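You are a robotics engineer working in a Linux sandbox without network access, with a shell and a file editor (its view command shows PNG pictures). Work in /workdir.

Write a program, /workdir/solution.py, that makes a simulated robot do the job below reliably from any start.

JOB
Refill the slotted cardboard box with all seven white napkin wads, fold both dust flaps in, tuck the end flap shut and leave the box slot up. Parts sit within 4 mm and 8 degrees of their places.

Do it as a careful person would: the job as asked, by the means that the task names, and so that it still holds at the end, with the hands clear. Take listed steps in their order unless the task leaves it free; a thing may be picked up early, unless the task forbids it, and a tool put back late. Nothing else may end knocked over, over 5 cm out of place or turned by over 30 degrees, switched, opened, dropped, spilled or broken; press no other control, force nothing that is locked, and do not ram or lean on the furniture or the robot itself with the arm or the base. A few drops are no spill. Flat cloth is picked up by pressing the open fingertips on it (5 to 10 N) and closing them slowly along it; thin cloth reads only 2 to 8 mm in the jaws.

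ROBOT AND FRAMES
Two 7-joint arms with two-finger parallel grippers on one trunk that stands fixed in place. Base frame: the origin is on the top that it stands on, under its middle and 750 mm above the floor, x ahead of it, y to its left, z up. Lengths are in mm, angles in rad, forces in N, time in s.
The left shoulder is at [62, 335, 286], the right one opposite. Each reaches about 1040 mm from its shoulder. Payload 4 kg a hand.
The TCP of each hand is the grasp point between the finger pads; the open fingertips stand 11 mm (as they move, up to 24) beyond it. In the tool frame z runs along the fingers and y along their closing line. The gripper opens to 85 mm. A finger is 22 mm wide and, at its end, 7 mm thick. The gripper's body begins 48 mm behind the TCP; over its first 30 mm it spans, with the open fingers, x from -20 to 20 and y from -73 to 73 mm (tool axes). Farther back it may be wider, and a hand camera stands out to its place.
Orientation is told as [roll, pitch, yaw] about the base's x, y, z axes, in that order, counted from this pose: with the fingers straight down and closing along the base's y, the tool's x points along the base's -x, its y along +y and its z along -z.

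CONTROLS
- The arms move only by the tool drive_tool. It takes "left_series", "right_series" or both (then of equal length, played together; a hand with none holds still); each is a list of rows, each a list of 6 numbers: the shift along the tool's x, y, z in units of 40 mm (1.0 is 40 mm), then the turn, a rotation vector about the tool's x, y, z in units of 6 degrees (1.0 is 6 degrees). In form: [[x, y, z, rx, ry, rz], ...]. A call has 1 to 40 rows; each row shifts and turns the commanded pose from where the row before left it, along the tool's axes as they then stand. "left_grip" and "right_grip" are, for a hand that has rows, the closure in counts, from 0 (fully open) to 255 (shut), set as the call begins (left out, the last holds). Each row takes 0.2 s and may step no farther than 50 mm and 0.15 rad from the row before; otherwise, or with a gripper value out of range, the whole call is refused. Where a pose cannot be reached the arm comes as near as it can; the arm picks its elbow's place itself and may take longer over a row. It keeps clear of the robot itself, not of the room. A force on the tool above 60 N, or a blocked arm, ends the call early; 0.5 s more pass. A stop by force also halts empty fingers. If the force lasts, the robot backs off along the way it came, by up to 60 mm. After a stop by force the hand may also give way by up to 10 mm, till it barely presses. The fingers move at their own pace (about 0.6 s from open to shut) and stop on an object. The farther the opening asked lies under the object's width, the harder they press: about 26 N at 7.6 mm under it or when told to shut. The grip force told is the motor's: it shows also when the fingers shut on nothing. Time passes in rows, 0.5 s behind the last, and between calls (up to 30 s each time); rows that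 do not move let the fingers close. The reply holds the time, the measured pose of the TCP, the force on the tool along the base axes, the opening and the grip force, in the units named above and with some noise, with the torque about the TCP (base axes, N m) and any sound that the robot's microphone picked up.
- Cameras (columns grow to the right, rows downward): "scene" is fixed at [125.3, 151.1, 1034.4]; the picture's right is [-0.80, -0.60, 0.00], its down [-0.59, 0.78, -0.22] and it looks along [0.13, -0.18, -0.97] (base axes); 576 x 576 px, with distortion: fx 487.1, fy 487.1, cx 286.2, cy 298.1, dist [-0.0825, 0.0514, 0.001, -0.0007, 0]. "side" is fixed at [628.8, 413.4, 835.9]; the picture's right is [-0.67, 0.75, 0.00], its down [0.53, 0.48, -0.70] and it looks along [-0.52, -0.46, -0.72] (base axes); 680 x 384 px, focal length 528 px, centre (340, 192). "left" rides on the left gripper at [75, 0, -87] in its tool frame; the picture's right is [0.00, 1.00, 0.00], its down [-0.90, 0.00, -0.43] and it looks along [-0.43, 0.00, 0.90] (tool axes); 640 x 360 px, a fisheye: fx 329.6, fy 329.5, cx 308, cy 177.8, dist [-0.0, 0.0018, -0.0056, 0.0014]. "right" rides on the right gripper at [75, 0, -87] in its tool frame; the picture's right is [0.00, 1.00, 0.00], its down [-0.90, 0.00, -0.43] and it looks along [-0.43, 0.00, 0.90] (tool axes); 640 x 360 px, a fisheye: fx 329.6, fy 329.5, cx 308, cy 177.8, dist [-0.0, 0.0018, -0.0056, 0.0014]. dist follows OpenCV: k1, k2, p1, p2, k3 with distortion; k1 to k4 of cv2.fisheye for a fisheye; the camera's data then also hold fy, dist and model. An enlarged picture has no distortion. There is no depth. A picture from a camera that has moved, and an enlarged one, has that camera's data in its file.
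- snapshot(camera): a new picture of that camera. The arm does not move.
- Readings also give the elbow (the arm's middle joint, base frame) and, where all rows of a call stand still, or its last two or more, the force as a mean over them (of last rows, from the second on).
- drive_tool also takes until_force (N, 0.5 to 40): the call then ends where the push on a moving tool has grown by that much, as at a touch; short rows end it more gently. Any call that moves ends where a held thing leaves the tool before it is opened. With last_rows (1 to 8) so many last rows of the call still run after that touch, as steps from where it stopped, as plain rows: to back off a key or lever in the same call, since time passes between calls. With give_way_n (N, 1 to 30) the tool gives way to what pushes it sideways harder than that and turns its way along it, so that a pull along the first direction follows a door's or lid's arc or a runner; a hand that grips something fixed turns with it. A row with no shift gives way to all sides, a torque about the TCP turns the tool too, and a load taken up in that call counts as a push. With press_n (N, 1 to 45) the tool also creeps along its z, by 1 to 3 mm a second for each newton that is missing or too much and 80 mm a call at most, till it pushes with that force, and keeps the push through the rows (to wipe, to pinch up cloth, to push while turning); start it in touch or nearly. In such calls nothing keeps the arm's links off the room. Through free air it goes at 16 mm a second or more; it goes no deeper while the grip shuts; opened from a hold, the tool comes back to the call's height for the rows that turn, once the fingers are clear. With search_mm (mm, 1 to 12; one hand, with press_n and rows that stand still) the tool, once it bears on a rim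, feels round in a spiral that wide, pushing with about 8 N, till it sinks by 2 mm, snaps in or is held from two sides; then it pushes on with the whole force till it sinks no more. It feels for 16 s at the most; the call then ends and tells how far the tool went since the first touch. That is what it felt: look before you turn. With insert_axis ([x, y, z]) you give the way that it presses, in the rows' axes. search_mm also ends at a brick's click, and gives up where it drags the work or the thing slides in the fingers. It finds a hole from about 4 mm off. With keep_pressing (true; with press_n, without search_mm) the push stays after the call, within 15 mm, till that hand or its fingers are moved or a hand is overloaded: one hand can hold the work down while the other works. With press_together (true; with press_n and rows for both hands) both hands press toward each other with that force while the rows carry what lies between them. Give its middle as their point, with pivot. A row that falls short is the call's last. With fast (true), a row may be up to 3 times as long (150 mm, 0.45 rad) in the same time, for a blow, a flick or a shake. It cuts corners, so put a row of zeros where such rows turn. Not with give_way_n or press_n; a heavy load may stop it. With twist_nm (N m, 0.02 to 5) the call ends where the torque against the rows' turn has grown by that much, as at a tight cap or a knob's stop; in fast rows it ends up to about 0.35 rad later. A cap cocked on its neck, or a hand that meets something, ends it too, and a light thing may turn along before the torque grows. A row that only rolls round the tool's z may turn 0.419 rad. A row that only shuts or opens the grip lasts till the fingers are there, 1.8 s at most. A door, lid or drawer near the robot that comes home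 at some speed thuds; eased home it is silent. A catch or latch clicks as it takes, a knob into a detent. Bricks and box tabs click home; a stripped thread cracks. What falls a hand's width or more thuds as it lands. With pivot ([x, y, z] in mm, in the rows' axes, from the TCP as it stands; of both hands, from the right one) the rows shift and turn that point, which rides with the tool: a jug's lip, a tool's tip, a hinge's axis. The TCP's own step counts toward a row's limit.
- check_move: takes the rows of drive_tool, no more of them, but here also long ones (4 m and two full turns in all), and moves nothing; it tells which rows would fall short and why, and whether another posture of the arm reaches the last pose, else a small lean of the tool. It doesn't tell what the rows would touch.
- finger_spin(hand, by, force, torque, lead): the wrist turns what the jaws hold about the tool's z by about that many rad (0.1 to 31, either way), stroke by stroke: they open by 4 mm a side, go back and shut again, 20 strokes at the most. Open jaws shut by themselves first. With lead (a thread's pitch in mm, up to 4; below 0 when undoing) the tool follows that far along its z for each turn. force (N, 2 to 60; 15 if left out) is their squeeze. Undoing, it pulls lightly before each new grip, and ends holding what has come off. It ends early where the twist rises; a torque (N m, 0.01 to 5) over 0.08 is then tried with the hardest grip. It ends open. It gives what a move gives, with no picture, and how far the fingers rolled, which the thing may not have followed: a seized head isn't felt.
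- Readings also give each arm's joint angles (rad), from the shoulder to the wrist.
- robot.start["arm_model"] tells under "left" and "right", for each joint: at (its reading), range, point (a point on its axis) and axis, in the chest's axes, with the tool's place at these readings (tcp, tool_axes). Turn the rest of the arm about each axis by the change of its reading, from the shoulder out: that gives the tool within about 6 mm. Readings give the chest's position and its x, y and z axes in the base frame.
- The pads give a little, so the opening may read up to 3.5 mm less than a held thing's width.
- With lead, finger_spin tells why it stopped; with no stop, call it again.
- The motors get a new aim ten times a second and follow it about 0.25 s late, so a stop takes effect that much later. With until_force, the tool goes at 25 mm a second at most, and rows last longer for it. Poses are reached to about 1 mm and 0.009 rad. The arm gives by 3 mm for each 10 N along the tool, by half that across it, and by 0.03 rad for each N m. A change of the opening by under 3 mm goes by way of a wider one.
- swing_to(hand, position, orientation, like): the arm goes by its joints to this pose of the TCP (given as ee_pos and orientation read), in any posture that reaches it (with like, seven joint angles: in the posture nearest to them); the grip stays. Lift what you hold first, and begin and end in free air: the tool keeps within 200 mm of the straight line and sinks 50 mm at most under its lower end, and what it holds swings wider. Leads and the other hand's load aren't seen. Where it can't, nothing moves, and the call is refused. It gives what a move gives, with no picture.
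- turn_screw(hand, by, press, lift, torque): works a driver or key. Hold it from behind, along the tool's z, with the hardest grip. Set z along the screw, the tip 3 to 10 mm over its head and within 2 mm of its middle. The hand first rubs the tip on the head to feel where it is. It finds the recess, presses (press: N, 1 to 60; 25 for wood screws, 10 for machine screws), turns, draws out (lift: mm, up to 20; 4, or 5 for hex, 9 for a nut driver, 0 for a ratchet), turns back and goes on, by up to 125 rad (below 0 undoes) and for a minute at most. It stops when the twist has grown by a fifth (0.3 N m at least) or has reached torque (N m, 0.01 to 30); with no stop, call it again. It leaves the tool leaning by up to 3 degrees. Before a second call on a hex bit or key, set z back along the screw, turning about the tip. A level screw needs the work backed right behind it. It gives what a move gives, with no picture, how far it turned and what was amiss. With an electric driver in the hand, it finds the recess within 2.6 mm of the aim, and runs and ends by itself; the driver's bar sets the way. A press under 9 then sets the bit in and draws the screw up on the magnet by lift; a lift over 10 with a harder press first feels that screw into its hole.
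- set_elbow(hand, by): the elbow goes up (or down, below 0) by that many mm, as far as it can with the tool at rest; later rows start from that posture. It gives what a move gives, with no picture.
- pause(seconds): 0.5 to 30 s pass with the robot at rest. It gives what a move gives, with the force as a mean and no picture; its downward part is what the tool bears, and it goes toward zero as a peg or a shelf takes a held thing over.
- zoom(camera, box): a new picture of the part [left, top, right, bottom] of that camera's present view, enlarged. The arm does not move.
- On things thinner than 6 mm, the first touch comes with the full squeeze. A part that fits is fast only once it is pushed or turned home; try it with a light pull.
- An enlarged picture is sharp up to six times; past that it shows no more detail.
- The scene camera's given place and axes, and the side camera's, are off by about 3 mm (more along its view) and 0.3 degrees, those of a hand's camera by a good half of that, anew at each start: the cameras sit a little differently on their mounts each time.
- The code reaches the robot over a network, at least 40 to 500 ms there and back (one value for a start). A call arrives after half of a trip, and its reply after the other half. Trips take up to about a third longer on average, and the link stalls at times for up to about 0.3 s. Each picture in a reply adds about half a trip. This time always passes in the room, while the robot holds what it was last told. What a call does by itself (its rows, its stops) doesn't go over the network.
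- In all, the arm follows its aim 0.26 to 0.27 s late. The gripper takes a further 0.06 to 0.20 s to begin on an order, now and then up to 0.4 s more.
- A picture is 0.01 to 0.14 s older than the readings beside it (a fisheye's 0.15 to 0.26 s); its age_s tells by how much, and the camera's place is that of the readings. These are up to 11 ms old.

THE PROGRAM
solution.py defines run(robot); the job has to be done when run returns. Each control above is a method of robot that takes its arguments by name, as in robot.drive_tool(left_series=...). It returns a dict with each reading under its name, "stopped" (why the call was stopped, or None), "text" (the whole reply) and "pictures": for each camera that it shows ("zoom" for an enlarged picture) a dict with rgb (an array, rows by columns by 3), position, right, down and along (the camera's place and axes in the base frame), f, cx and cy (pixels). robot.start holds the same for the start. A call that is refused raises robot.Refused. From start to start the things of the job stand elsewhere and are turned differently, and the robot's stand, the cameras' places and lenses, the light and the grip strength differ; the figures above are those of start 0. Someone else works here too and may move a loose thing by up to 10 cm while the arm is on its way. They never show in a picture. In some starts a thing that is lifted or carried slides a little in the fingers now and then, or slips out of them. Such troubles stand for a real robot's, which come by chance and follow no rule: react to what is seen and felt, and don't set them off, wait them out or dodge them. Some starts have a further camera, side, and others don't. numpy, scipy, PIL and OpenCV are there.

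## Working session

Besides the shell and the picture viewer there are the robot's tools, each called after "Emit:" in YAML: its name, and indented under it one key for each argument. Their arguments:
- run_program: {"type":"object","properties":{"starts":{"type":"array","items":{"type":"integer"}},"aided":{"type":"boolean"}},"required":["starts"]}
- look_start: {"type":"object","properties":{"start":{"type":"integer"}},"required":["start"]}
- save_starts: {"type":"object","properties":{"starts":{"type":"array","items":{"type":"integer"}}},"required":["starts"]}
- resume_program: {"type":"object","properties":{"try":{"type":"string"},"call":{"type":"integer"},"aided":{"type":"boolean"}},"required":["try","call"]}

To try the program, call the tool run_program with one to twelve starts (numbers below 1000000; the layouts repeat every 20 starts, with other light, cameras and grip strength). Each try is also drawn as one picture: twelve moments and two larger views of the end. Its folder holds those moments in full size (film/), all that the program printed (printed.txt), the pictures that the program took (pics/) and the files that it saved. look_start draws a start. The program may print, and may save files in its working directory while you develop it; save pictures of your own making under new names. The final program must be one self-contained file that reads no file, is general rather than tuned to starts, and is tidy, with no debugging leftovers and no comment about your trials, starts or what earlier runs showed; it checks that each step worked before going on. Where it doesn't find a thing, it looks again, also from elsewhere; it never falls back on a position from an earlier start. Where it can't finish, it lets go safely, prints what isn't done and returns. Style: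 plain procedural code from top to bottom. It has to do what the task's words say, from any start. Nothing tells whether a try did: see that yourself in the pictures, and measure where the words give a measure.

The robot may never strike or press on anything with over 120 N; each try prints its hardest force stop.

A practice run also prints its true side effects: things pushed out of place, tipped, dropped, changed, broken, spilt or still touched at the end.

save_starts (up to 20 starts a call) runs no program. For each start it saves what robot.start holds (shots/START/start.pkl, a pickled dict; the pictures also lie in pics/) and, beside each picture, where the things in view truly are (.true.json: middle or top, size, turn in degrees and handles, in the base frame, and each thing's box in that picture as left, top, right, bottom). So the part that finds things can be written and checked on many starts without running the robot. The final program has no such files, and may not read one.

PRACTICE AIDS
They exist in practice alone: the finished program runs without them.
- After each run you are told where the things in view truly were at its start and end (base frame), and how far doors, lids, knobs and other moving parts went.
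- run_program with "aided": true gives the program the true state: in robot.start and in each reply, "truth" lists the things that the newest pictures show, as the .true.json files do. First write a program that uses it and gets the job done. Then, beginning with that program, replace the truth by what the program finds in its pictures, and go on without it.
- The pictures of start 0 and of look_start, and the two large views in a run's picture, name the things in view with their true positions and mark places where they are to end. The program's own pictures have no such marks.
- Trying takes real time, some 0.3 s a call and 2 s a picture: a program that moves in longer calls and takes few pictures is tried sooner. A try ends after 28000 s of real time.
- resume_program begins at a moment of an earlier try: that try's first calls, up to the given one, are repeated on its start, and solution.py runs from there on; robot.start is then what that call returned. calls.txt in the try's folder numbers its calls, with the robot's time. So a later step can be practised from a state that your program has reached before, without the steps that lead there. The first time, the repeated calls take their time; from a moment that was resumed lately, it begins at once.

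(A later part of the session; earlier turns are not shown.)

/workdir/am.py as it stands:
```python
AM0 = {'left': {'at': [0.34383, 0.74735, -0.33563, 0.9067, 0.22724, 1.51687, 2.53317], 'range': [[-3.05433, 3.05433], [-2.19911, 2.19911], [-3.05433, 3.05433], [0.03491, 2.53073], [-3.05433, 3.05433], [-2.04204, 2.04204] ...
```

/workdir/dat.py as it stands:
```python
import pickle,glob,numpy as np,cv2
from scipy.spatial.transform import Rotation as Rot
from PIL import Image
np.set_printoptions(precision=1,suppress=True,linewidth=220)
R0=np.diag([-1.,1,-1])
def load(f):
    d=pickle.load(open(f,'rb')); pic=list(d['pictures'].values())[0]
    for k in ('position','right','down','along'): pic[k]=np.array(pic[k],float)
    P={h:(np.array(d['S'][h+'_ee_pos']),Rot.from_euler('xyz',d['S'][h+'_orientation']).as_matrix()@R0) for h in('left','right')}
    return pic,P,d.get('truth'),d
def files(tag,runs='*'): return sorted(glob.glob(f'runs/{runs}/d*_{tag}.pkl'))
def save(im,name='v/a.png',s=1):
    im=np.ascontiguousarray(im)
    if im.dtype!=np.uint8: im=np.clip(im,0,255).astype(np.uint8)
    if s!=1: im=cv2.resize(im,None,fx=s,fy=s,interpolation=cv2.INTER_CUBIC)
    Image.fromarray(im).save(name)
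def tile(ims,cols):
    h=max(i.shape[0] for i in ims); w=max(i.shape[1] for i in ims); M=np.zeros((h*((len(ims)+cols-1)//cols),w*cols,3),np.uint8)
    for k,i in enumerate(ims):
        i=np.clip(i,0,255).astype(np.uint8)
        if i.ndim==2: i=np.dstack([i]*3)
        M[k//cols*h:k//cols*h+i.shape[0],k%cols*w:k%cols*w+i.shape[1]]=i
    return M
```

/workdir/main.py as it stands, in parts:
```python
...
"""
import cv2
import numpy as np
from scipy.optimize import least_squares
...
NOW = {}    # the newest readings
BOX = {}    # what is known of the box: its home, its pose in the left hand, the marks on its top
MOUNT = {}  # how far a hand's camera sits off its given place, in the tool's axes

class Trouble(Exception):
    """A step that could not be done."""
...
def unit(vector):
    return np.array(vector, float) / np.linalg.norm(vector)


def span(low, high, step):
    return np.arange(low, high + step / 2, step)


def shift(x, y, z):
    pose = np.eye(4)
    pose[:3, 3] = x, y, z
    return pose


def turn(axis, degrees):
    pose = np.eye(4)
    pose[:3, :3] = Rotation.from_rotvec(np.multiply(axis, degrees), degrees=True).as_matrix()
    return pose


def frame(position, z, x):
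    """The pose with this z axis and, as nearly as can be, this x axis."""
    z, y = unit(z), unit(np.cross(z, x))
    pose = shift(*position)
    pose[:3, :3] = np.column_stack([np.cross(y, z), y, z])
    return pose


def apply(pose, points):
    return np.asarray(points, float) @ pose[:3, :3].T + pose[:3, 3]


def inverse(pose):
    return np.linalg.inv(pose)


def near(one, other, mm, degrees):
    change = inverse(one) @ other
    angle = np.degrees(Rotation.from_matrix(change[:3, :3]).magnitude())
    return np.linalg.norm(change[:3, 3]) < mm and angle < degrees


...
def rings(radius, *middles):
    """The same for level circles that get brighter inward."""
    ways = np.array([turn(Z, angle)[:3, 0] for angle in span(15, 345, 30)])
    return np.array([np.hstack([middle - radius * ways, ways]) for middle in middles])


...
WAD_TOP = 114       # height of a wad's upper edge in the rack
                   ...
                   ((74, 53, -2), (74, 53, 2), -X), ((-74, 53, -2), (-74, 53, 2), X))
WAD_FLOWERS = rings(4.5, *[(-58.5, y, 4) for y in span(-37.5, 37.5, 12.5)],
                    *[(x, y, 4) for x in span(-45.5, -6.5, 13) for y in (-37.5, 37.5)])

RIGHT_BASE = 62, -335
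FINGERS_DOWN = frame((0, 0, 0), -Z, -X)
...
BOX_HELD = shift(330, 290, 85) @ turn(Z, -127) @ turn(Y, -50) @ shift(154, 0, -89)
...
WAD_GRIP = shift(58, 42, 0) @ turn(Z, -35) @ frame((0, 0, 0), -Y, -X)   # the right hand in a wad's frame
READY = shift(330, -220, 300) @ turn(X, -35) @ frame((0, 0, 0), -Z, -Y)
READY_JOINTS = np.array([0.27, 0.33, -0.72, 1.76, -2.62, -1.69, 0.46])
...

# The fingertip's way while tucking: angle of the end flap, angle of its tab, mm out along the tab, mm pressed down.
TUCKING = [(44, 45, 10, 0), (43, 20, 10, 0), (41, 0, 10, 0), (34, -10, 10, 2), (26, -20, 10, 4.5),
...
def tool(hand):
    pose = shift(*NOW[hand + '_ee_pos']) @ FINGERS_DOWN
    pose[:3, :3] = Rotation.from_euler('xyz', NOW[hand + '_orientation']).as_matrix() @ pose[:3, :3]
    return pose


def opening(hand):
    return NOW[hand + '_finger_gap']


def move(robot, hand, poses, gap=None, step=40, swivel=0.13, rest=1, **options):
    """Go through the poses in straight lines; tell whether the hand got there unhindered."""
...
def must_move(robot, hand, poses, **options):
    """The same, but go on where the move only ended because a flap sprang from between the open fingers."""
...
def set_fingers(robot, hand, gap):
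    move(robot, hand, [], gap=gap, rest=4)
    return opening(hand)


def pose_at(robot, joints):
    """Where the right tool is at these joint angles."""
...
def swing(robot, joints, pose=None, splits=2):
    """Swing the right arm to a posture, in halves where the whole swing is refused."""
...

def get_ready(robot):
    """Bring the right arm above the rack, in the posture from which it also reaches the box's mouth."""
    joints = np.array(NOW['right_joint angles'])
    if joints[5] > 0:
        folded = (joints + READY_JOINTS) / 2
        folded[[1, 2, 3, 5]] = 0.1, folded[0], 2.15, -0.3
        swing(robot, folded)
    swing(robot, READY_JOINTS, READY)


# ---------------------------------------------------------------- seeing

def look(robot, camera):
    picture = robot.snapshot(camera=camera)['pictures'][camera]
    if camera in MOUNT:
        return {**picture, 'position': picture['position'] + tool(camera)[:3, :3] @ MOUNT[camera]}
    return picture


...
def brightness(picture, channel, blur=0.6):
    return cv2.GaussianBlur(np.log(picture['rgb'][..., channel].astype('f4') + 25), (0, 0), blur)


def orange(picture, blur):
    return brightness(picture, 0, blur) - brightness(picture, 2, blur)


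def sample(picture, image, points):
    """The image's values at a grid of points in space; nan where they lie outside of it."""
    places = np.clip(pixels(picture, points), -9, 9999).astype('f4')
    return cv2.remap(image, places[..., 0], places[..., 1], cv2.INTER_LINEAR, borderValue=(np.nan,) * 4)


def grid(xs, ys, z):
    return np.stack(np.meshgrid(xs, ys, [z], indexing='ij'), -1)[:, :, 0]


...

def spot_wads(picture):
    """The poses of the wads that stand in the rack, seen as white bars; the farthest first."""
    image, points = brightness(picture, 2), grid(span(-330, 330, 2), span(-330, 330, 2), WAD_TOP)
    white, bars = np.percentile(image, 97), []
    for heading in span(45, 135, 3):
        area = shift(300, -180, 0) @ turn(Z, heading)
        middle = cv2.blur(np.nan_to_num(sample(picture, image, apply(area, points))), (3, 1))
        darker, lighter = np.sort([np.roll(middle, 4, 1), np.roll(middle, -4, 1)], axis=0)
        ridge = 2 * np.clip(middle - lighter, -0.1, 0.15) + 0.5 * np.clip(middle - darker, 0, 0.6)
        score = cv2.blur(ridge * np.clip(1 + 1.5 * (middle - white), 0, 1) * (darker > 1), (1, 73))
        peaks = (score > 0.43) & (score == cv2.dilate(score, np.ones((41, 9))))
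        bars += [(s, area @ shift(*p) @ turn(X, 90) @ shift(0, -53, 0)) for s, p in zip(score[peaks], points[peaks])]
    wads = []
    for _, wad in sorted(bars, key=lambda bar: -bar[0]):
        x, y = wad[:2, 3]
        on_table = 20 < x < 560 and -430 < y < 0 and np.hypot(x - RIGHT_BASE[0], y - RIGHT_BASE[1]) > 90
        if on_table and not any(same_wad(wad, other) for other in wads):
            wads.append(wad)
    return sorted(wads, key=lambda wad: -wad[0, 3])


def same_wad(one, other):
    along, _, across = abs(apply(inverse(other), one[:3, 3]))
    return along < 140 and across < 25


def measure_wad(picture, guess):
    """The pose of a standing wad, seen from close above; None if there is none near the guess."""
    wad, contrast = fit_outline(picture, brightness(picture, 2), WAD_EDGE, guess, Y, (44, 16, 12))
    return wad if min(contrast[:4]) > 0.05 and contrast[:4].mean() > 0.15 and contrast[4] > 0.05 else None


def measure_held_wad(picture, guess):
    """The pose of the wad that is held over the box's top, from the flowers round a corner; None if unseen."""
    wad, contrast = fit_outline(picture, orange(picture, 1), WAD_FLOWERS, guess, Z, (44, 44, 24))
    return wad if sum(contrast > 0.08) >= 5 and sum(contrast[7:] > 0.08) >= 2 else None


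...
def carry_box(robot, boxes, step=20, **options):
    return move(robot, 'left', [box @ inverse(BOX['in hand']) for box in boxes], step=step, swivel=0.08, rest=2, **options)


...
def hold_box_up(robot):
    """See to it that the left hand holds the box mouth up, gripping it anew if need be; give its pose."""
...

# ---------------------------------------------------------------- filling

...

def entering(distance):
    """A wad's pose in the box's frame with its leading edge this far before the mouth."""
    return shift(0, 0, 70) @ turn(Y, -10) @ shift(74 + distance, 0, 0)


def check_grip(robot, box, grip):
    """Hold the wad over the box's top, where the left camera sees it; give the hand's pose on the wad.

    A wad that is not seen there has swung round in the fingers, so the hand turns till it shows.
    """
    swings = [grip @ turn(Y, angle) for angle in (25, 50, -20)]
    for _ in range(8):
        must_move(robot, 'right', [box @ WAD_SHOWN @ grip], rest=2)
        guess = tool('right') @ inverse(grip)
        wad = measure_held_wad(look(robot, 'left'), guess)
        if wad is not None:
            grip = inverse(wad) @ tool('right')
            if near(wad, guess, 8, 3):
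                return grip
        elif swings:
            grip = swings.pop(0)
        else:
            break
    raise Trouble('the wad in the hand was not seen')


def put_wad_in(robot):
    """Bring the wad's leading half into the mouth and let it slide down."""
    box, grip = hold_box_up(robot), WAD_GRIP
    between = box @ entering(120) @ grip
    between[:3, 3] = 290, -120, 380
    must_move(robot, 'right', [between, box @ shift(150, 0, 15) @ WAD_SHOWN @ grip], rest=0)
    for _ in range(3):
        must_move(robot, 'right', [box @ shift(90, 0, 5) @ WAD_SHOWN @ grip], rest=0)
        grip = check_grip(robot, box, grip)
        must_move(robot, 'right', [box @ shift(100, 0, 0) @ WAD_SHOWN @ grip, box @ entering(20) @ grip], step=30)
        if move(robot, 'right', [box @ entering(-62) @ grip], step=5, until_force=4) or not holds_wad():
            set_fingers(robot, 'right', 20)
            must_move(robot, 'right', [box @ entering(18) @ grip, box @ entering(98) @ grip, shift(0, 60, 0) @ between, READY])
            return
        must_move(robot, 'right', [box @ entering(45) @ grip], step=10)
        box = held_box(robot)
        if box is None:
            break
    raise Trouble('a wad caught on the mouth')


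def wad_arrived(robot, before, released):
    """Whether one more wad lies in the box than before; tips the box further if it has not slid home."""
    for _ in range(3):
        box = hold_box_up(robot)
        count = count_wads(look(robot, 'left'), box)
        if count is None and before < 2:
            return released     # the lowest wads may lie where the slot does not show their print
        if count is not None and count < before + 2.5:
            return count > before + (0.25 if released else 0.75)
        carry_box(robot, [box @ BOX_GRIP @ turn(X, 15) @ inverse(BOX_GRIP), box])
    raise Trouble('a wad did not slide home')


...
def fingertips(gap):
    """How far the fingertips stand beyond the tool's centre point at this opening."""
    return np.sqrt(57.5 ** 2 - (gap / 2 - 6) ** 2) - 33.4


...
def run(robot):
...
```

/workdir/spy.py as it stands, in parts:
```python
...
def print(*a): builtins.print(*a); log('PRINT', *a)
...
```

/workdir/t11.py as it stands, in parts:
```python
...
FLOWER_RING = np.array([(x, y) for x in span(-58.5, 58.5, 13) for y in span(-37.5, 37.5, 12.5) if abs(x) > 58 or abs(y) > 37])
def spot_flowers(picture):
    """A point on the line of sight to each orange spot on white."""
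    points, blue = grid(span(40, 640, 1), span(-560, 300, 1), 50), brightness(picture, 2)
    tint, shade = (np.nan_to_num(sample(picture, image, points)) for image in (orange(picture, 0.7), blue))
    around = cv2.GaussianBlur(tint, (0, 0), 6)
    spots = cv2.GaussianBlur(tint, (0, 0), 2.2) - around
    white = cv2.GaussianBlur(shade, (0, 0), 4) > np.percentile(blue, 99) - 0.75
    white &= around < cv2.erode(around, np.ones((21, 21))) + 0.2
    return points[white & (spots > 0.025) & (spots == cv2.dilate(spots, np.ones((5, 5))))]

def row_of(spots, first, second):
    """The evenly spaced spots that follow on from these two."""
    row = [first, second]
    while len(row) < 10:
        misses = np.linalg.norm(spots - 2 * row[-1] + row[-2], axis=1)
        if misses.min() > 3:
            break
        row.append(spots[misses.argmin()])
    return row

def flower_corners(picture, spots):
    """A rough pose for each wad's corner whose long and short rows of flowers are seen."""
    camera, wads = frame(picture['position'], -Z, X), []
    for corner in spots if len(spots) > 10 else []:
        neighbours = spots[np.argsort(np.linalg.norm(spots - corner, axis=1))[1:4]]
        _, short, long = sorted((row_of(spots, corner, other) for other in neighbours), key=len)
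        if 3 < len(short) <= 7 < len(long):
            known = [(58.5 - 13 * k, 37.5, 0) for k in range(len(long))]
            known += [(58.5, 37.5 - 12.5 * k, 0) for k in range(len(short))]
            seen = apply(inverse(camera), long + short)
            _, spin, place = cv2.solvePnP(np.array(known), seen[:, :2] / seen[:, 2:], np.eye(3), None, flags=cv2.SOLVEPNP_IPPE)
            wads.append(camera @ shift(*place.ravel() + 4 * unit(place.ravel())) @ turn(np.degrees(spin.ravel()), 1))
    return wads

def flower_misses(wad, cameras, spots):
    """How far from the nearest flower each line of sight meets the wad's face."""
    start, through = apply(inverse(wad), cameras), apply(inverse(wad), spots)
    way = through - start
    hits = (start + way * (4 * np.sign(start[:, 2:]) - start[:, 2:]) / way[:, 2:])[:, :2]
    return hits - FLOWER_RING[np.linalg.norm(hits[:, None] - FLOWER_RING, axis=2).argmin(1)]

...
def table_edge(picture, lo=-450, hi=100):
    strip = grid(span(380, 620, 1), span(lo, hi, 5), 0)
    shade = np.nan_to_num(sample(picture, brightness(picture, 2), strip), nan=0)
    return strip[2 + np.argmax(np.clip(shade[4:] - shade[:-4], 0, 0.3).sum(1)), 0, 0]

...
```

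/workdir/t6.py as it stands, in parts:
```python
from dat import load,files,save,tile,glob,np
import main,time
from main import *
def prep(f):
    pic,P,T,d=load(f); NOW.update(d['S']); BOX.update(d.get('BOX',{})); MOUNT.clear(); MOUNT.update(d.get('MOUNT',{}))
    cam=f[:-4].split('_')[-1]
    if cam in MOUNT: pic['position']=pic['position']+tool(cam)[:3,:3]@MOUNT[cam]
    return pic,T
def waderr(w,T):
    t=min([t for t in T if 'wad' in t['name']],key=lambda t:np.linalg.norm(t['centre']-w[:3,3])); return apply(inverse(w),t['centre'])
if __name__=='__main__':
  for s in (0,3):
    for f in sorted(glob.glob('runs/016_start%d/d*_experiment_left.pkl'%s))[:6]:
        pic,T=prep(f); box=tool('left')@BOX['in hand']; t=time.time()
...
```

View /workdir/v/a.png

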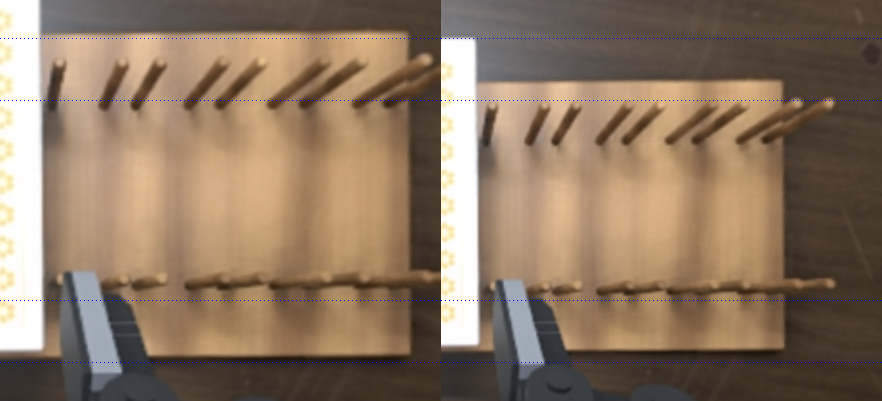

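```bash
cd /workdir && cp main.py main_v4.py && python - <<'E'
s=open('main.py').read()
def rep(a,b,n=1):
    global s
    assert s.count(a)>=1,a
    s=s.replace(a,b,n)
def cut(a,b,new):
    global s
    i=s.index(a); j=s.index(b,i); s=s[:i]+new+s[j:]
rep("""MOUNT = {}  #""","""TABLE = {}  # what is known of the table: where it ends, where a wad last stood in the rack
MOUNT = {}  #""")
cut("WAD_FLOWERS = rings","RIGHT_BASE","""FLOWERS = np.array([(x, y, 4) for x in span(-58.5, 58.5, 13) for y in span(-37.5, 37.5, 12.5)
                    if abs(x) > 58 or abs(y) > 37])
LEADING_FLOWERS = rings(4.5, *FLOWERS[:15])

""")
rep("orange(picture, 1), WAD_FLOWERS,","orange(picture, 1), LEADING_FLOWERS,")
cut("READY = shift(330","# The fingertip's way","""WAD_PINCHES = [(58, 42, 35), (62, 38, 60), (62, 30, 90), (62, 0, 90), (62, -30, 90)]    # x, y and degrees
READY = shift(330, -220, 300) @ turn(X, -35) @ frame((0, 0, 0), -Z, -Y)
WAD_LOOKOUTS = [shift(x, y, 320) @ turn(X, -lean) @ frame((0, 0, 0), -Z, -Y) for x, y, lean in
                [(330, -250, 35), (180, -160, 35), (230, -60, 5), (400, -60, 5), (490, -150, 35), (310, -130, 35)]]

READY_JOINTS = np.array([0.27, 0.33, -0.72, 1.76, -2.62, -1.69, 0.46])
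RAISED_JOINTS = np.array([0, 0.1, 0, 1.6, 0, 1, 0])
JOINT_LIMITS = (-2.5, -0.5, -1.5, 0.2, -2.8, -1.95, -9), (2.5, 1.35, 1.5, 2.4, 2.8, 1.95, 9)

# The right hand as blocks (middle, half size): finger pads, links, knuckles, wrist, camera.
HAND_BLOCKS = np.array([(0, 0, 6, 11, 26, 18), (0, 0, -26, 16, 45, 14), (0, 0, -68, 20, 68, 28),
                        (0, 0, -215, 47, 47, 120), (70, 0, -95, 30, 30, 25)])

""")
cut("def get_ready(robot):","# ---------------------------------------------------------------- seeing",'''def take_posture(robot, joints, pose):
    """The same, but a wrist that has far to turn does so high above the table."""
    now = np.array(NOW['right_joint angles'])
    if np.abs(now - joints)[4:].max() > 1.5:
        for wrist in (now[4:], joints[4:]):
            swing(robot, np.append(RAISED_JOINTS[:4], wrist))
    swing(robot, joints, pose)


def get_ready(robot):
    """Bring the right arm above the rack, in the posture from which it also reaches the box's mouth."""
    take_posture(robot, READY_JOINTS, READY)


def posture_for(robot, poses):
    """The joint angles, elbow high, with which the right tool ends a way through the poses; None if it cannot."""
    def misfit(joints, pose, like):
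        change = inverse(pose) @ pose_at(robot, joints)
        return np.hstack([change[:3, 3], 300 * Rotation.from_matrix(change[:3, :3]).as_rotvec(), joints - like])

    joints = RAISED_JOINTS
    for pose in poses:
        fit = least_squares(misfit, joints, bounds=JOINT_LIMITS, args=(pose, joints), max_nfev=30)
        joints = np.append(fit.x[:6], (fit.x[6] + np.pi) % (2 * np.pi) - np.pi)
        if np.abs(fit.fun[:6]).max() > 1 or abs(joints[6]) > 2.8:
            return None
    return joints


''')
cut("def spot_wads(picture):","def same_wad",'''def table_edge(picture):
    """How far ahead the dark table ends."""
    strip = grid(span(380, 620, 1), span(-450, 100, 5), 0)
    shade = np.nan_to_num(sample(picture, brightness(picture, 2), strip))
    return strip[2 + np.clip(shade[4:] - shade[:-4], 0, 0.3).sum(1).argmax(), 0, 0]


def white_bars(picture):
    """Score and pose for all that looks like the upper edge of a standing wad."""
    image, points = brightness(picture, 2), grid(span(-330, 330, 2), span(-330, 330, 2), WAD_TOP)
    white, bars = np.percentile(image, 97), []
    for heading in span(45, 135, 3):
        area = shift(300, -180, 0) @ turn(Z, heading)
        middle = cv2.blur(np.nan_to_num(sample(picture, image, apply(area, points))), (3, 1))
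        darker, lighter = np.sort([np.roll(middle, 4, 1), np.roll(middle, -4, 1)], axis=0)
        ridge = 2 * np.clip(middle - lighter, -0.1, 0.15) + 0.5 * np.clip(middle - darker, 0, 0.6)
        score = cv2.blur(ridge * np.clip(1 + 1.5 * (middle - white), 0, 1) * (darker > 1), (1, 73))
        peaks = (score > 0.43) & (score == cv2.dilate(score, np.ones((41, 9))))
        bars += [(s, area @ shift(*p) @ turn(X, 90) @ shift(0, -53, 0)) for s, p in zip(score[peaks], points[peaks])]
    return bars


def spot_standing_wads(pictures):
    """The poses of the wads that stand in the rack; the farthest first."""
    wads = []
    for _, wad in sorted((bar for picture in pictures for bar in white_bars(picture)), key=lambda bar: -bar[0]):
        x, y = wad[:2, 3]
        on_table = 20 < x < TABLE['edge'] + 30 and -430 < y < 0 and np.hypot(x - RIGHT_BASE[0], y - RIGHT_BASE[1]) > 90
        if on_table and not any(same_wad(wad, other) for other in wads):
            wads.append(wad)
    return sorted(wads, key=lambda wad: -wad[0, 3])


''')
rep("def measure_held_wad(",'''def spot_flowers(picture):
    """A point on the line of sight to each orange spot on white."""
    points, blue = grid(span(40, 640, 1), span(-560, 300, 1), 50), brightness(picture, 2)
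    tint, shade = (np.nan_to_num(sample(picture, image, points)) for image in (orange(picture, 0.7), blue))
    around = cv2.GaussianBlur(tint, (0, 0), 6)
    spots = cv2.GaussianBlur(tint, (0, 0), 2.2) - around
    white = cv2.GaussianBlur(shade, (0, 0), 4) > np.percentile(blue, 99) - 0.75
    white &= around < cv2.erode(around, np.ones((21, 21))) + 0.2
    return points[white & (spots > 0.025) & (spots == cv2.dilate(spots, np.ones((5, 5))))]


def row_of(spots, first, second):
    """The evenly spaced spots that follow on from these two."""
    row = [first, second]
    while len(row) < 10:
        misses = np.linalg.norm(spots - 2 * row[-1] + row[-2], axis=1)
        if misses.min() > 3:
            break
        row.append(spots[misses.argmin()])
    return row


def flower_corners(picture, spots):
    """A rough pose for each wad's corner from which a long and a short row of flowers are seen to run."""
    camera, wads = frame(picture['position'], -Z, X), []
    for corner in spots if len(spots) > 10 else []:
        neighbours = spots[np.linalg.norm(spots - corner, axis=1).argsort()[1:4]]
        _, short, long = sorted((row_of(spots, corner, other) for other in neighbours), key=len)
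        if 3 < len(short) <= 7 < len(long):
            known = np.vstack([FLOWERS[FLOWERS[:, 1] < -37][:len(long)], FLOWERS[:len(short)]]) * [1, 1, 0]
            seen = apply(inverse(camera), long + short)
            _, spin, place = cv2.solvePnP(known, seen[:, :2] / seen[:, 2:], np.eye(3), None, flags=cv2.SOLVEPNP_IPPE)
            wads.append(camera @ shift(*place[:, 0] + 4 * unit(place[:, 0])) @ turn(np.degrees(spin[:, 0]), 1))
    return wads


def fit_flowers(guess, sights):
    """The pose near the guess whose flowers lie on the most lines of sight (from, through), and on how many."""
    def misses(by, lines):
        start, through = apply(inverse(guess @ shift(*by[:3]) @ turn(by[3:], 1)), lines).transpose(1, 0, 2)
        hits = start + (through - start) * (4 * np.sign(start[:, 2:]) - start[:, 2:]) / (through - start)[:, 2:]
        return (hits - FLOWERS[np.linalg.norm(hits[:, None] - FLOWERS, axis=2).argmin(1)])[:, :2]

    close = sights[np.linalg.norm(misses(np.zeros(6), sights), axis=1) < 25]
    if len(close) < 20:
        return guess, 0
    by = least_squares(lambda by: misses(by, close).ravel(), np.zeros(6), loss='cauchy', max_nfev=30).x
    return guess @ shift(*by[:3]) @ turn(by[3:], 1), np.sum(np.linalg.norm(misses(by, close), axis=1) < 2)


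def spot_fallen_wads(pictures):
    """The poses of the wads that do not stand upright in the rack, from their flowers; the highest first."""
    seen = [(picture, spot_flowers(picture)) for picture in pictures]
    sights = np.array([(picture['position'], spot) for picture, spots in seen for spot in spots])
    fits = [fit_flowers(guess, sights) for picture, spots in seen for guess in flower_corners(picture, spots)]
    wads = []
    for wad, count in sorted(fits, key=lambda fit: -fit[1]):
        if count > 24 and all(np.linalg.norm((wad - other)[:3, 3]) > 25 for other in wads):
            wads.append(wad)
    fallen = [wad for wad in wads if abs(wad[2, 1]) < 0.99 or abs(wad[2, 3] + 53 - WAD_TOP) > 15]
    return sorted(fallen, key=lambda wad: -wad[2, 3])


def measure_held_wad(''')
cut("# ---------------------------------------------------------------- filling","def entering(",'''# ---------------------------------------------------------------- taking a wad

def survey(robot):
    """Look at the rack and the table from all sides; give the wads that stand and those that have fallen."""
    pictures = []
    for lookout in WAD_LOOKOUTS:
        must_move(robot, 'right', [lookout], gap=0, rest=2)
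        pictures.append(look(robot, 'right'))
    TABLE['edge'] = table_edge(max(pictures, key=lambda picture: picture['position'][0]))
    return spot_standing_wads(pictures), spot_fallen_wads(pictures)


def find_wad(robot, wads):
    """Leave the right hand above the next standing wad and give its pose, or None. Keeps the list up to date."""
    for _ in range(10):
        if not wads:
            break
        guess = wads[0]
        hover = guess @ shift(10, 75, 0) @ WAD_GRIP
        way = [hover] if near(hover, tool('right'), 100, 30) else [shift(0, 0, 40) @ hover, hover]
        wad = measure_wad(look(robot, 'right'), guess) if move(robot, 'right', way, gap=24, rest=2) else None
        if wad is None:
            del wads[0]
            continue
        wads[:] = [wad @ inverse(guess) @ other for other in wads]
        if near(wad, guess, 12, 3) and abs(apply(inverse(guess), wad[:3, 3])[2]) < 5:
            TABLE['slot'] = wads.pop(0)
            return wad
    return None


def holds_wad():
    return 4 < opening('right') < 12


def pinch(robot, grip, gap, lift):
    """Close the right hand at this pose and lift; if that brings up no wad, leave things be and back off."""
    before = grip @ shift(0, 0, -52)
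    if move(robot, 'right', [before], gap=gap, step=20, rest=0) and move(robot, 'right', [grip], step=5, until_force=5):
        if set_fingers(robot, 'right', 0) > 4 and move(robot, 'right', [shift(0, 0, lift) @ grip], step=15) and holds_wad():
            return True
        if opening('right') > 4:
            move(robot, 'right', [grip], step=5, until_force=3)
        set_fingers(robot, 'right', gap)
    must_move(robot, 'right', [tool('right') @ shift(0, 0, -40), shift(0, 0, lift) @ before], step=20)
    return False


def obstacles(standing):
    """Points on the table, the rack, the standing wads and the held box."""
    things = [(np.eye(4), grid(span(TABLE['edge'] - 600, TABLE['edge'], 15), span(-750, 450, 15), 0))]
    if 'slot' in TABLE:
        rack = TABLE['slot'] @ turn(X, -90) @ shift(0, 0, 53 - WAD_TOP)
        things += [(rack, grid(span(-80, 80, 20), span(-270, 270, 20), 8))]
        things += [(rack, grid((-47, 47), span(-260, 260, 10), z)) for z in (26, 41, 56)]
    things += [(wad, grid(span(-74, 74, 18.5), span(-7, 53, 20), z)) for wad in standing for z in (-4, 4)]
    if 'in hand' in BOX:
        things += [(tool('left') @ BOX['in hand'], grid(span(-180, 90, 30), span(-105, 105, 30), z)) for z in (-30, 30, 90)]
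    return np.vstack([apply(pose, points).reshape(-1, 3) for pose, points in things])


def clearance(hand, points):
    """How far the right hand at this pose stays from the points."""
    offsets = apply(inverse(hand), points)[:, None] - HAND_BLOCKS[:, :3]
    return (abs(offsets) - HAND_BLOCKS[:, 3:]).max(2).min()


def ways_to_pinch(wad, points):
    """Poses of the right hand at a fallen wad, each with the grip that it will give; the freest first."""
    ways = []
    for side, (x, y, angle), back, lean in product([np.eye(4), *(turn(axis, 180) for axis in (X, Y, Z))],
                                                   WAD_PINCHES, (0, 12), (0, 25, -25)):
        grip = shift(x, y, 0) @ turn(Z, -angle) @ frame((0, back, 0), -Y, -X)
        hand = wad @ side @ grip @ turn(X, lean)
        room = min(clearance(hand @ shift(0, 0, -distance), points) for distance in (0, 25, 52))
        if room > -6 and hand[2, 2] < 0.1:
            ways.append((min(room, 8) - abs(lean) / 12 - back / 6 - angle / 30, hand, grip))
    return [way[1:] for way in sorted(ways, key=lambda way: -way[0])]


def push_to_edge(robot, wad, points):
    """Push a wad that lies on the table out of the rack's line, or else till it juts out over the table's edge."""
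    middle, slot = wad[:3, 3], TABLE['slot']
    aside = (middle - slot[:3, 3]) @ slot[:3, 0]
    if abs(aside) < 120 and middle[0] < slot[0, 3]:
        way, distance = np.sign(aside) * slot[:3, 0], 185 - abs(aside)
    else:
        way = np.sign(slot[0, 2]) * slot[:3, 2]
        distance = (TABLE['edge'] - 17 - middle[0]) / way[0]
    behind = 11 + 74 * abs(way @ wad[:3, 0]) + 53 * abs(way @ wad[:3, 1])
    start = frame((*(middle - (behind + 8) * way)[:2], fingertips(50) + 2.5), -Z, way * (1 if way[1] < 0.7 else -1))
    if distance > 3 and clearance(shift(0, 0, 10) @ start, points) > 0:
        must_move(robot, 'right', [shift(0, 0, 240) @ start, shift(0, 0, 25) @ start], gap=50, step=25, rest=0)
        if move(robot, 'right', [start], step=3, until_force=3):
            move(robot, 'right', [shift(*(distance + 8) * way) @ start], step=5, until_force=3)
        hand = shift(*-5 * way) @ tool('right')
        must_move(robot, 'right', [hand, shift(0, 0, 240) @ hand], step=25)


def take_fallen_wad(robot, wad, standing, attempt):
    """Pinch a fallen wad where there is room for the hand and give the grip; None if that has not brought it up."""
    if 'in hand' in BOX:
        carry_box(robot, [shift(20, 120, 80) @ BOX_HELD])
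    points = obstacles(standing)
    on_table = wad[2, 3] < 15 and 'slot' in TABLE
    if not on_table or wad[0, 3] > TABLE['edge'] - 28 or attempt > 4:
        for hand, grip in ways_to_pinch(wad, points)[attempt // 3:30]:
            above = shift(0, 0, 180) @ hand @ shift(0, 0, -52)
            joints = posture_for(robot, [hand, hand @ shift(0, 0, -52), shift(0, 0, 180) @ hand, above])
            if joints is not None:
                take_posture(robot, joints, above)
                return grip if pinch(robot, hand, 38, 180) else None
    if on_table:
        push_to_edge(robot, wad, points)
    return None


def take_wad(robot, wads):
    """Take the next wad, a fallen one first, and give the hand's pose on it."""
    for attempt in range(9):
        get_ready(robot)
        fallen = []
        if not wads:
            wads[:], fallen = survey(robot)
            wads[:] = wads[attempt // 3:] or wads
        if fallen and (attempt % 3 < 2 or not wads):
            grip = take_fallen_wad(robot, fallen[attempt // 3 % len(fallen)], wads, attempt)
            if grip is not None:
                wads.clear()
                get_ready(robot)
                return grip
        else:
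            wad = find_wad(robot, wads)
            if wad is not None and pinch(robot, wad @ WAD_GRIP, 24, 130):
                return WAD_GRIP
        wads.clear()
    raise Trouble('no further wad could be taken')


# ---------------------------------------------------------------- filling

def put_wad_back(robot, grip):
    """Draw the right hand away from the box and, if it still has its wad, stand that in the rack again."""
    if tool('right')[1, 3] > -50:
        move(robot, 'right', [shift(*120 * BOX_HELD[:3, 0]) @ tool('right')], step=15)
    move(robot, 'right', [frame((290, -120, 380), tool('right')[:3, 2], tool('right')[:3, 0]), READY], step=25)
    if holds_wad() and 'slot' in TABLE and move(robot, 'right', [shift(0, 0, 180) @ TABLE['slot'] @ grip], step=25):
        move(robot, 'right', [TABLE['slot'] @ grip], step=5, until_force=3)
        set_fingers(robot, 'right', 24)
        hand = tool('right') @ shift(0, 0, -52)
        must_move(robot, 'right', [hand, shift(0, 0, 130) @ hand], step=20)


''')
rep("for angle in (25, 50, -20)]","for angle in (25, 50)]")
rep("""def put_wad_in(robot):""","""def put_wad_in(robot, grip):""")
rep("    box, grip = hold_box_up(robot), WAD_GRIP\n","    box = hold_box_up(robot)\n")
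rep("            put_wad_in(robot)\n","            put_wad_in(robot, grip)\n")
rep("import cv2\n","from itertools import product\n\nimport cv2\n")
open('main.py','w').write(s)
E
cat am.py | cut -c1-300; python -c "
import main; print(main.FLOWERS[:15].tolist())"; grep -n "sum(contrast > 0.08)" main.py
```

```text
AM0 = {'left': {'at': [0.34383, 0.74735, -0.33563, 0.9067, 0.22724, 1.51687, 2.53317], 'range': [[-3.05433, 3.05433], [-2.19911, 2.19911], [-3.05433, 3.05433], [0.03491, 2.53073], [-3.05433, 3.05433], [-2.04204, 2.04204], [-3.05433, 3.05433]], 'point': [[60.0, 330.0, -128.3], [61.8, 335.1, 0.0], [19
[[-58.5, -37.5, 4.0], [-58.5, -25.0, 4.0], [-58.5, -12.5, 4.0], [-58.5, 0.0, 4.0], [-58.5, 12.5, 4.0], [-58.5, 25.0, 4.0], [-58.5, 37.5, 4.0], [-45.5, -37.5, 4.0], [-45.5, 37.5, 4.0], [-32.5, -37.5, 4.0], [-32.5, 37.5, 4.0], [-19.5, -37.5, 4.0], [-19.5, 37.5, 4.0], [-6.5, -37.5, 4.0], [-6.5, 37.5, 4.0]]
495:    return wad if sum(contrast > 0.08) >= 5 and sum(contrast[7:] > 0.08) >= 2 else None
```

```bash
cd /workdir && python - <<'E'
s=open('main.py').read()
s=s.replace("""            wads[:] = wads[attempt // 3:] or wads
""","")
s=s.replace("""        else:
            wad = find_wad(robot, wads)
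            if wad is not None and pinch""","""        else:
            wads[:] = wads[attempt // 3:] or wads
            wad = find_wad(robot, wads)
            if wad is not None and pinch""")
open('main.py','w').write(s)
E
cat > t12.py <<'E'
from t6 import *
from am import AM0
class R: start={'arm_model':AM0,'chest position':[0,0,285.5]}
def plan(wad,standing=(),label=''):
    t=time.time(); pts=obstacles(standing); ways=ways_to_pinch(wad,pts); t1=time.time()-t
    for k,(hand,grip) in enumerate(ways[:30]):
        above = shift(0, 0, 180) @ hand @ shift(0, 0, -52)
        j=posture_for(R,[hand, hand @ shift(0, 0, -52), shift(0, 0, 180) @ hand, above])
        if j is not None:
            print(label,'ways',len(ways),'pick',k,'tcp',hand[:3,3].round(),'dir',hand[:3,2],'a %.0f'%np.degrees(np.arctan2(-grip[0,2],-grip[1,2])),grip[:2,3],'room %.0f'%clearance(hand,pts),j,'%.1f %.1fs'%(t1,time.time()-t)); return
    print(label,'ways',len(ways),'NONE','%.1fs'%(time.time()-t))
if __name__=='__main__':
    ps=[prep(f) for f in sorted(glob.glob('runs/028_start2/d*survey_right.pkl'))]; T=ps[0][1]; P=[p for p,_ in ps]
    TABLE['edge']=table_edge(P[2]); t=time.time(); st=spot_standing_wads(P); t1=time.time(); fl=spot_fallen_wads(P); print(TABLE,t1-t,time.time()-t1)
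    print([w[:2,3].round().tolist() for w in st],[w[:3,3] for w in fl])
    NOW['left_ee_pos']=np.array(NOW['left_ee_pos'])+[20,120,80]
    TABLE['slot']=shift(352,-220,61)@turn(Z,86)@turn(X,90)
    plan(fl[0],st,'lean')
    for x,y,yaw in [(430,-180,98),(390,-280,80),(300,-150,90),(300,-260,75),(200,-160,90),(200,-250,80),(150,-200,88)]:
        TABLE['slot']=shift(x,y,61)@turn(Z,yaw)@turn(X,90)
        for dy,dyaw in ((0,0),(20,15),(-20,-15),(0,45),(0,90)):
            plan(shift(x,y+dy,60)@turn(Z,yaw+dyaw),(),'pegs %s'%((x,y,dy,dyaw),))
    TABLE['slot']=shift(300,-200,61)@turn(Z,90)@turn(X,90)
    for e in (500,551):
      TABLE['edge']=e
      for y in (0,100,-400):
        for yaw in (0,90,45): plan(shift(e-17,y,4)@turn(Z,yaw),(),'edge %s'%((e,y,yaw),))
E
python t12.py
```

```text
{'edge': np.float64(501.0)} 2.516531467437744 0.909038782119751
[[320.0, -213.0], [268.0, -216.0], [226.0, -214.0], [186.0, -212.0], [146.0, -208.0]] [array([ 332.4, -204.4,   88.8])]
lean ways 25 pick 7 tcp [ 296. -174.  157.] dir [ 0.1 -0.1 -1. ] a 35 [64.9 51.8] room 16 [ 0.7 -0.1  0.   1.7  0.1  1.5 -2.4] 0.4 1.0s
pegs (430, -180, 0, 0) ways 19 pick 0 tcp [ 411. -257.   60.] dir [-0.1  0.9 -0.4] a 90 [74. 30.] room 2 [-0.7  0.7 -0.2  1.7  2.4 -1.6  0.9] 0.4 0.5s
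pegs (430, -180, 20, 15) ways 8 pick 4 tcp [ 357. -121.   60.] dir [ 0.9 -0.2 -0.4] a 35 [64.9 51.8] room 5 [ 1.3  0.4 -0.5  2.3  1.2  1.5  1.9] 0.4 0.7s
pegs (430, -180, -20, -15) ways 21 pick 1 tcp [ 460. -266.   60.] dir [-0.4  0.8 -0.4] a 60 [62. 38.] room 12 [-0.5  0.9 -0.2  1.3 -0.6  1.8  0.8] 0.4 0.7s
pegs (430, -180, 0, 45) ways 20 pick 0 tcp [ 451. -260.   60.] dir [ 0.   0.9 -0.4] a 35 [64.9 51.8] room 8 [-0.8  0.6 -0.3  1.8  2.3 -1.5  0.9] 0.4 0.5s
pegs (430, -180, 0, 90) ways 24 NONE 1.4s
pegs (390, -280, 0, 0) ways 20 pick 0 tcp [ 432. -212.   60.] dir [-0.2 -0.9 -0.4] a 90 [ 74. -30.] room 2 [ 1.   0.9  0.4  1.1 -2.7 -1.9 -0.8] 0.4 0.5s
pegs (390, -280, 20, 15) ways 20 pick 2 tcp [ 414. -196.   60.] dir [ 0.1 -0.9 -0.4] a 90 [ 62. -30.] room 11 [ 1.1  0.8  0.2  1.4 -2.6 -1.8 -0.9] 0.4 0.7s
pegs (390, -280, -20, -15) ways 21 pick 0 tcp [ 404. -370.   60.] dir [-0.5  0.8 -0.4] a 35 [58. 42.] room 10 [-0.9  1.  -0.7  1.2 -0.2  1.9  0.7] 0.4 0.5s
pegs (390, -280, 0, 45) ways 20 pick 0 tcp [ 385. -363.   60.] dir [ 0.3  0.9 -0.4] a 35 [64.9 51.8] room 8 [-1.4  0.6 -0.6  2.   2.5 -1.4  0.9] 0.4 0.5s
pegs (390, -280, 0, 90) ways 24 NONE 1.4s
pegs (300, -150, 0, 0) ways 14 pick 0 tcp [ 330. -224.   60.] dir [ 0.   0.9 -0.4] a 90 [ 74. -30.] room 2 [-1.5  0.9 -1.3  2.1 -0.3  1.  -2.7] 0.4 0.6s
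pegs (300, -150, 20, 15) ways 6 NONE 0.7s
pegs (300, -150, -20, -15) ways 20 pick 0 tcp [ 326. -237.   60.] dir [-0.6  0.7 -0.4] a 35 [58. 42.] room 10 [-0.5  0.7 -0.3  1.6 -0.4  1.8  1. ] 0.4 0.5s
pegs (300, -150, 0, 45) ways 16 pick 0 tcp [ 309. -233.   60.] dir [ 0.2  0.9 -0.4] a 35 [64.9 51.8] room 8 [-1.1  0.4 -0.2  2.3 -0.8  1.4 -2. ] 0.4 0.5s
pegs (300, -150, 0, 90) ways 24 NONE 1.9s
pegs (300, -260, 0, 0) ways 20 pick 0 tcp [ 348. -196.   60.] dir [-0.2 -0.9 -0.4] a 90 [ 74. -30.] room 2 [1.2 0.9 0.6 1.3 0.2 1.9 2.3] 0.4 0.5s
pegs (300, -260, 20, 15) ways 14 pick 4 tcp [ 256. -168.   60.] dir [ 0.5 -0.8 -0.4] a 60 [72.4 44. ] room 6 [2.  0.7 0.7 1.8 0.4 1.6 2.3] 0.4 0.9s
pegs (300, -260, -20, -15) ways 20 pick 0 tcp [ 307. -351.   60.] dir [-0.4  0.8 -0.4] a 35 [58. 42.] room 11 [-0.9  0.7 -0.3  1.6 -0.3  1.8  1.1] 0.4 0.5s
pegs (300, -260, 0, 45) ways 20 pick 0 tcp [ 288. -342.   60.] dir [ 0.4  0.8 -0.4] a 35 [64.9 51.8] room 8 [-1.4  0.4 -0.2  2.2 -0.6  1.5 -1.9] 0.4 0.5s
pegs (300, -260, 0, 90) ways 24 NONE 2.4s
pegs (200, -160, 0, 0) ways 14 pick 9 tcp [ 244. -232.   60.] dir [-0.5  0.8 -0.4] a 60 [72.4 44. ] room -1 [-0.7  0.6 -0.3  2.  -0.4  1.6  1.1] 0.4 1.0s
pegs (200, -160, 20, 15) ways 18 pick 7 tcp [184. -80.  60.] dir [ 0.2 -0.9 -0.4] a 90 [62.  0.] room 6 [ 2.   1.   0.9  1.4  0.1  1.9 -0.7] 0.4 1.2s
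pegs (200, -160, -20, -15) ways 20 pick 0 tcp [ 226. -247.   60.] dir [-0.6  0.7 -0.4] a 35 [58. 42.] room 10 [-0.7  0.6 -0.3  1.9 -0.4  1.7  1.1] 0.4 0.5s
pegs (200, -160, 0, 45) ways 18 pick 1 tcp [ 220. -242.   60.] dir [-0.2  0.9 -0.4] a 60 [72.4 44. ] room 8 [-0.9  0.5 -0.2  2.2 -0.5  1.5 -1.9] 0.4 0.6s
pegs (200, -160, 0, 90) ways 24 pick 1 tcp [ 262. -160.   60.] dir [-0.9  0.  -0.4] a 90 [62.  0.] room 2 [-0.   0.9 -0.7  1.4 -0.1  1.9 -2.3] 0.4 0.6s
pegs (200, -250, 0, 0) ways 20 pick 0 tcp [ 158. -318.   60.] dir [ 0.2  0.9 -0.4] a 90 [74. 30.] room 2 [-1.8  0.5 -0.4  2.2 -0.2  1.5 -1.9] 0.4 0.5s
pegs (200, -250, 20, 15) ways 20 pick 3 tcp [ 224. -166.   60.] dir [ 0.1 -0.9 -0.4] a 90 [62. 30.] room 11 [ 1.4  0.7  0.1  1.6  0.3  1.9 -1.2] 0.4 0.9s
pegs (200, -250, -20, -15) ways 21 pick 0 tcp [ 214. -340.   60.] dir [-0.5  0.8 -0.4] a 35 [58. 42.] room 10 [-1.   0.6 -0.4  1.9 -0.2  1.7  1.2] 0.4 0.5s
pegs (200, -250, 0, 45) ways 20 pick 0 tcp [ 195. -333.   60.] dir [ 0.3  0.9 -0.4] a 35 [64.9 51.8] room 8 [-2.   0.5 -0.7  2.2 -0.3  1.5 -2.1] 0.4 0.5s
pegs (200, -250, 0, 90) ways 24 pick 1 tcp [ 261. -261.   60.] dir [-0.9  0.2 -0.4] a 90 [62.  0.] room 2 [-0.3  0.8 -0.5  1.5 -0.1  1.9  1.1] 0.4 0.5s
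pegs (150, -200, 0, 0) ways 20 pick 14 tcp [ 191. -274.   60.] dir [-0.4  0.8 -0.4] a 60 [72.4 44. ] room -1 [-1.   0.5 -0.5  2.1 -0.3  1.6  1.1] 0.4 1.5s
pegs (150, -200, 20, 15) ways 18 pick 2 tcp [ 165. -113.   60.] dir [ 0.2 -0.9 -0.4] a 90 [62. 30.] room 11 [ 1.7  0.8  0.4  1.5  0.2  1.9 -1.1] 0.4 0.7s
pegs (150, -200, -20, -15) ways 20 pick 0 tcp [ 173. -288.   60.] dir [-0.6  0.7 -0.4] a 35 [58. 42.] room 10 [-0.9  0.6 -0.5  2.  -0.2  1.6  1.2] 0.4 0.5s
pegs (150, -200, 0, 45) ways 20 pick 1 tcp [ 133. -117.   60.] dir [ 0.2 -0.9 -0.4] a 60 [72.4 44. ] room 8 [ 1.9  0.8  0.5  1.5  0.1  1.9 -1. ] 0.4 0.6s
pegs (150, -200, 0, 90) ways 24 pick 1 tcp [ 212. -202.   60.] dir [-0.9  0.  -0.4] a 90 [62.  0.] room 2 [ 0.4  0.7  0.2  1.7 -0.3  1.9 -1.6] 0.4 0.6s
edge (500, 0, 0) ways 34 NONE 1.7s
edge (500, 0, 90) ways 12 NONE 0.9s
edge (500, 0, 45) ways 28 NONE 1.8s
edge (500, 100, 0) ways 38 NONE 1.8s
edge (500, 100, 90) ways 14 pick 8 tcp [521.  38.   4.] dir [-0.5  0.8 -0.4] a 60 [62. 38.] room 4 [ 0.2  1.   0.1  1.1 -1.1  1.7  0.7] 0.4 0.9s
edge (500, 100, 45) ways 24 NONE 1.6s
edge (500, -400, 0) ways 34 NONE 1.9s
edge (500, -400, 90) ways 12 NONE 0.9s
edge (500, -400, 45) ways 16 NONE 1.1s
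edge (551, 0, 0) ways 37 NONE 1.6s
edge (551, 0, 90) ways 16 NONE 1.0s
edge (551, 0, 45) ways 28 NONE 1.7s
edge (551, 100, 0) ways 40 NONE 1.7s
edge (551, 100, 90) ways 16 NONE 1.0s
edge (551, 100, 45) ways 24 NONE 1.3s
edge (551, -400, 0) ways 37 NONE 1.8s
edge (551, -400, 90) ways 16 NONE 1.0s
edge (551, -400, 45) ways 25 NONE 1.4s
```

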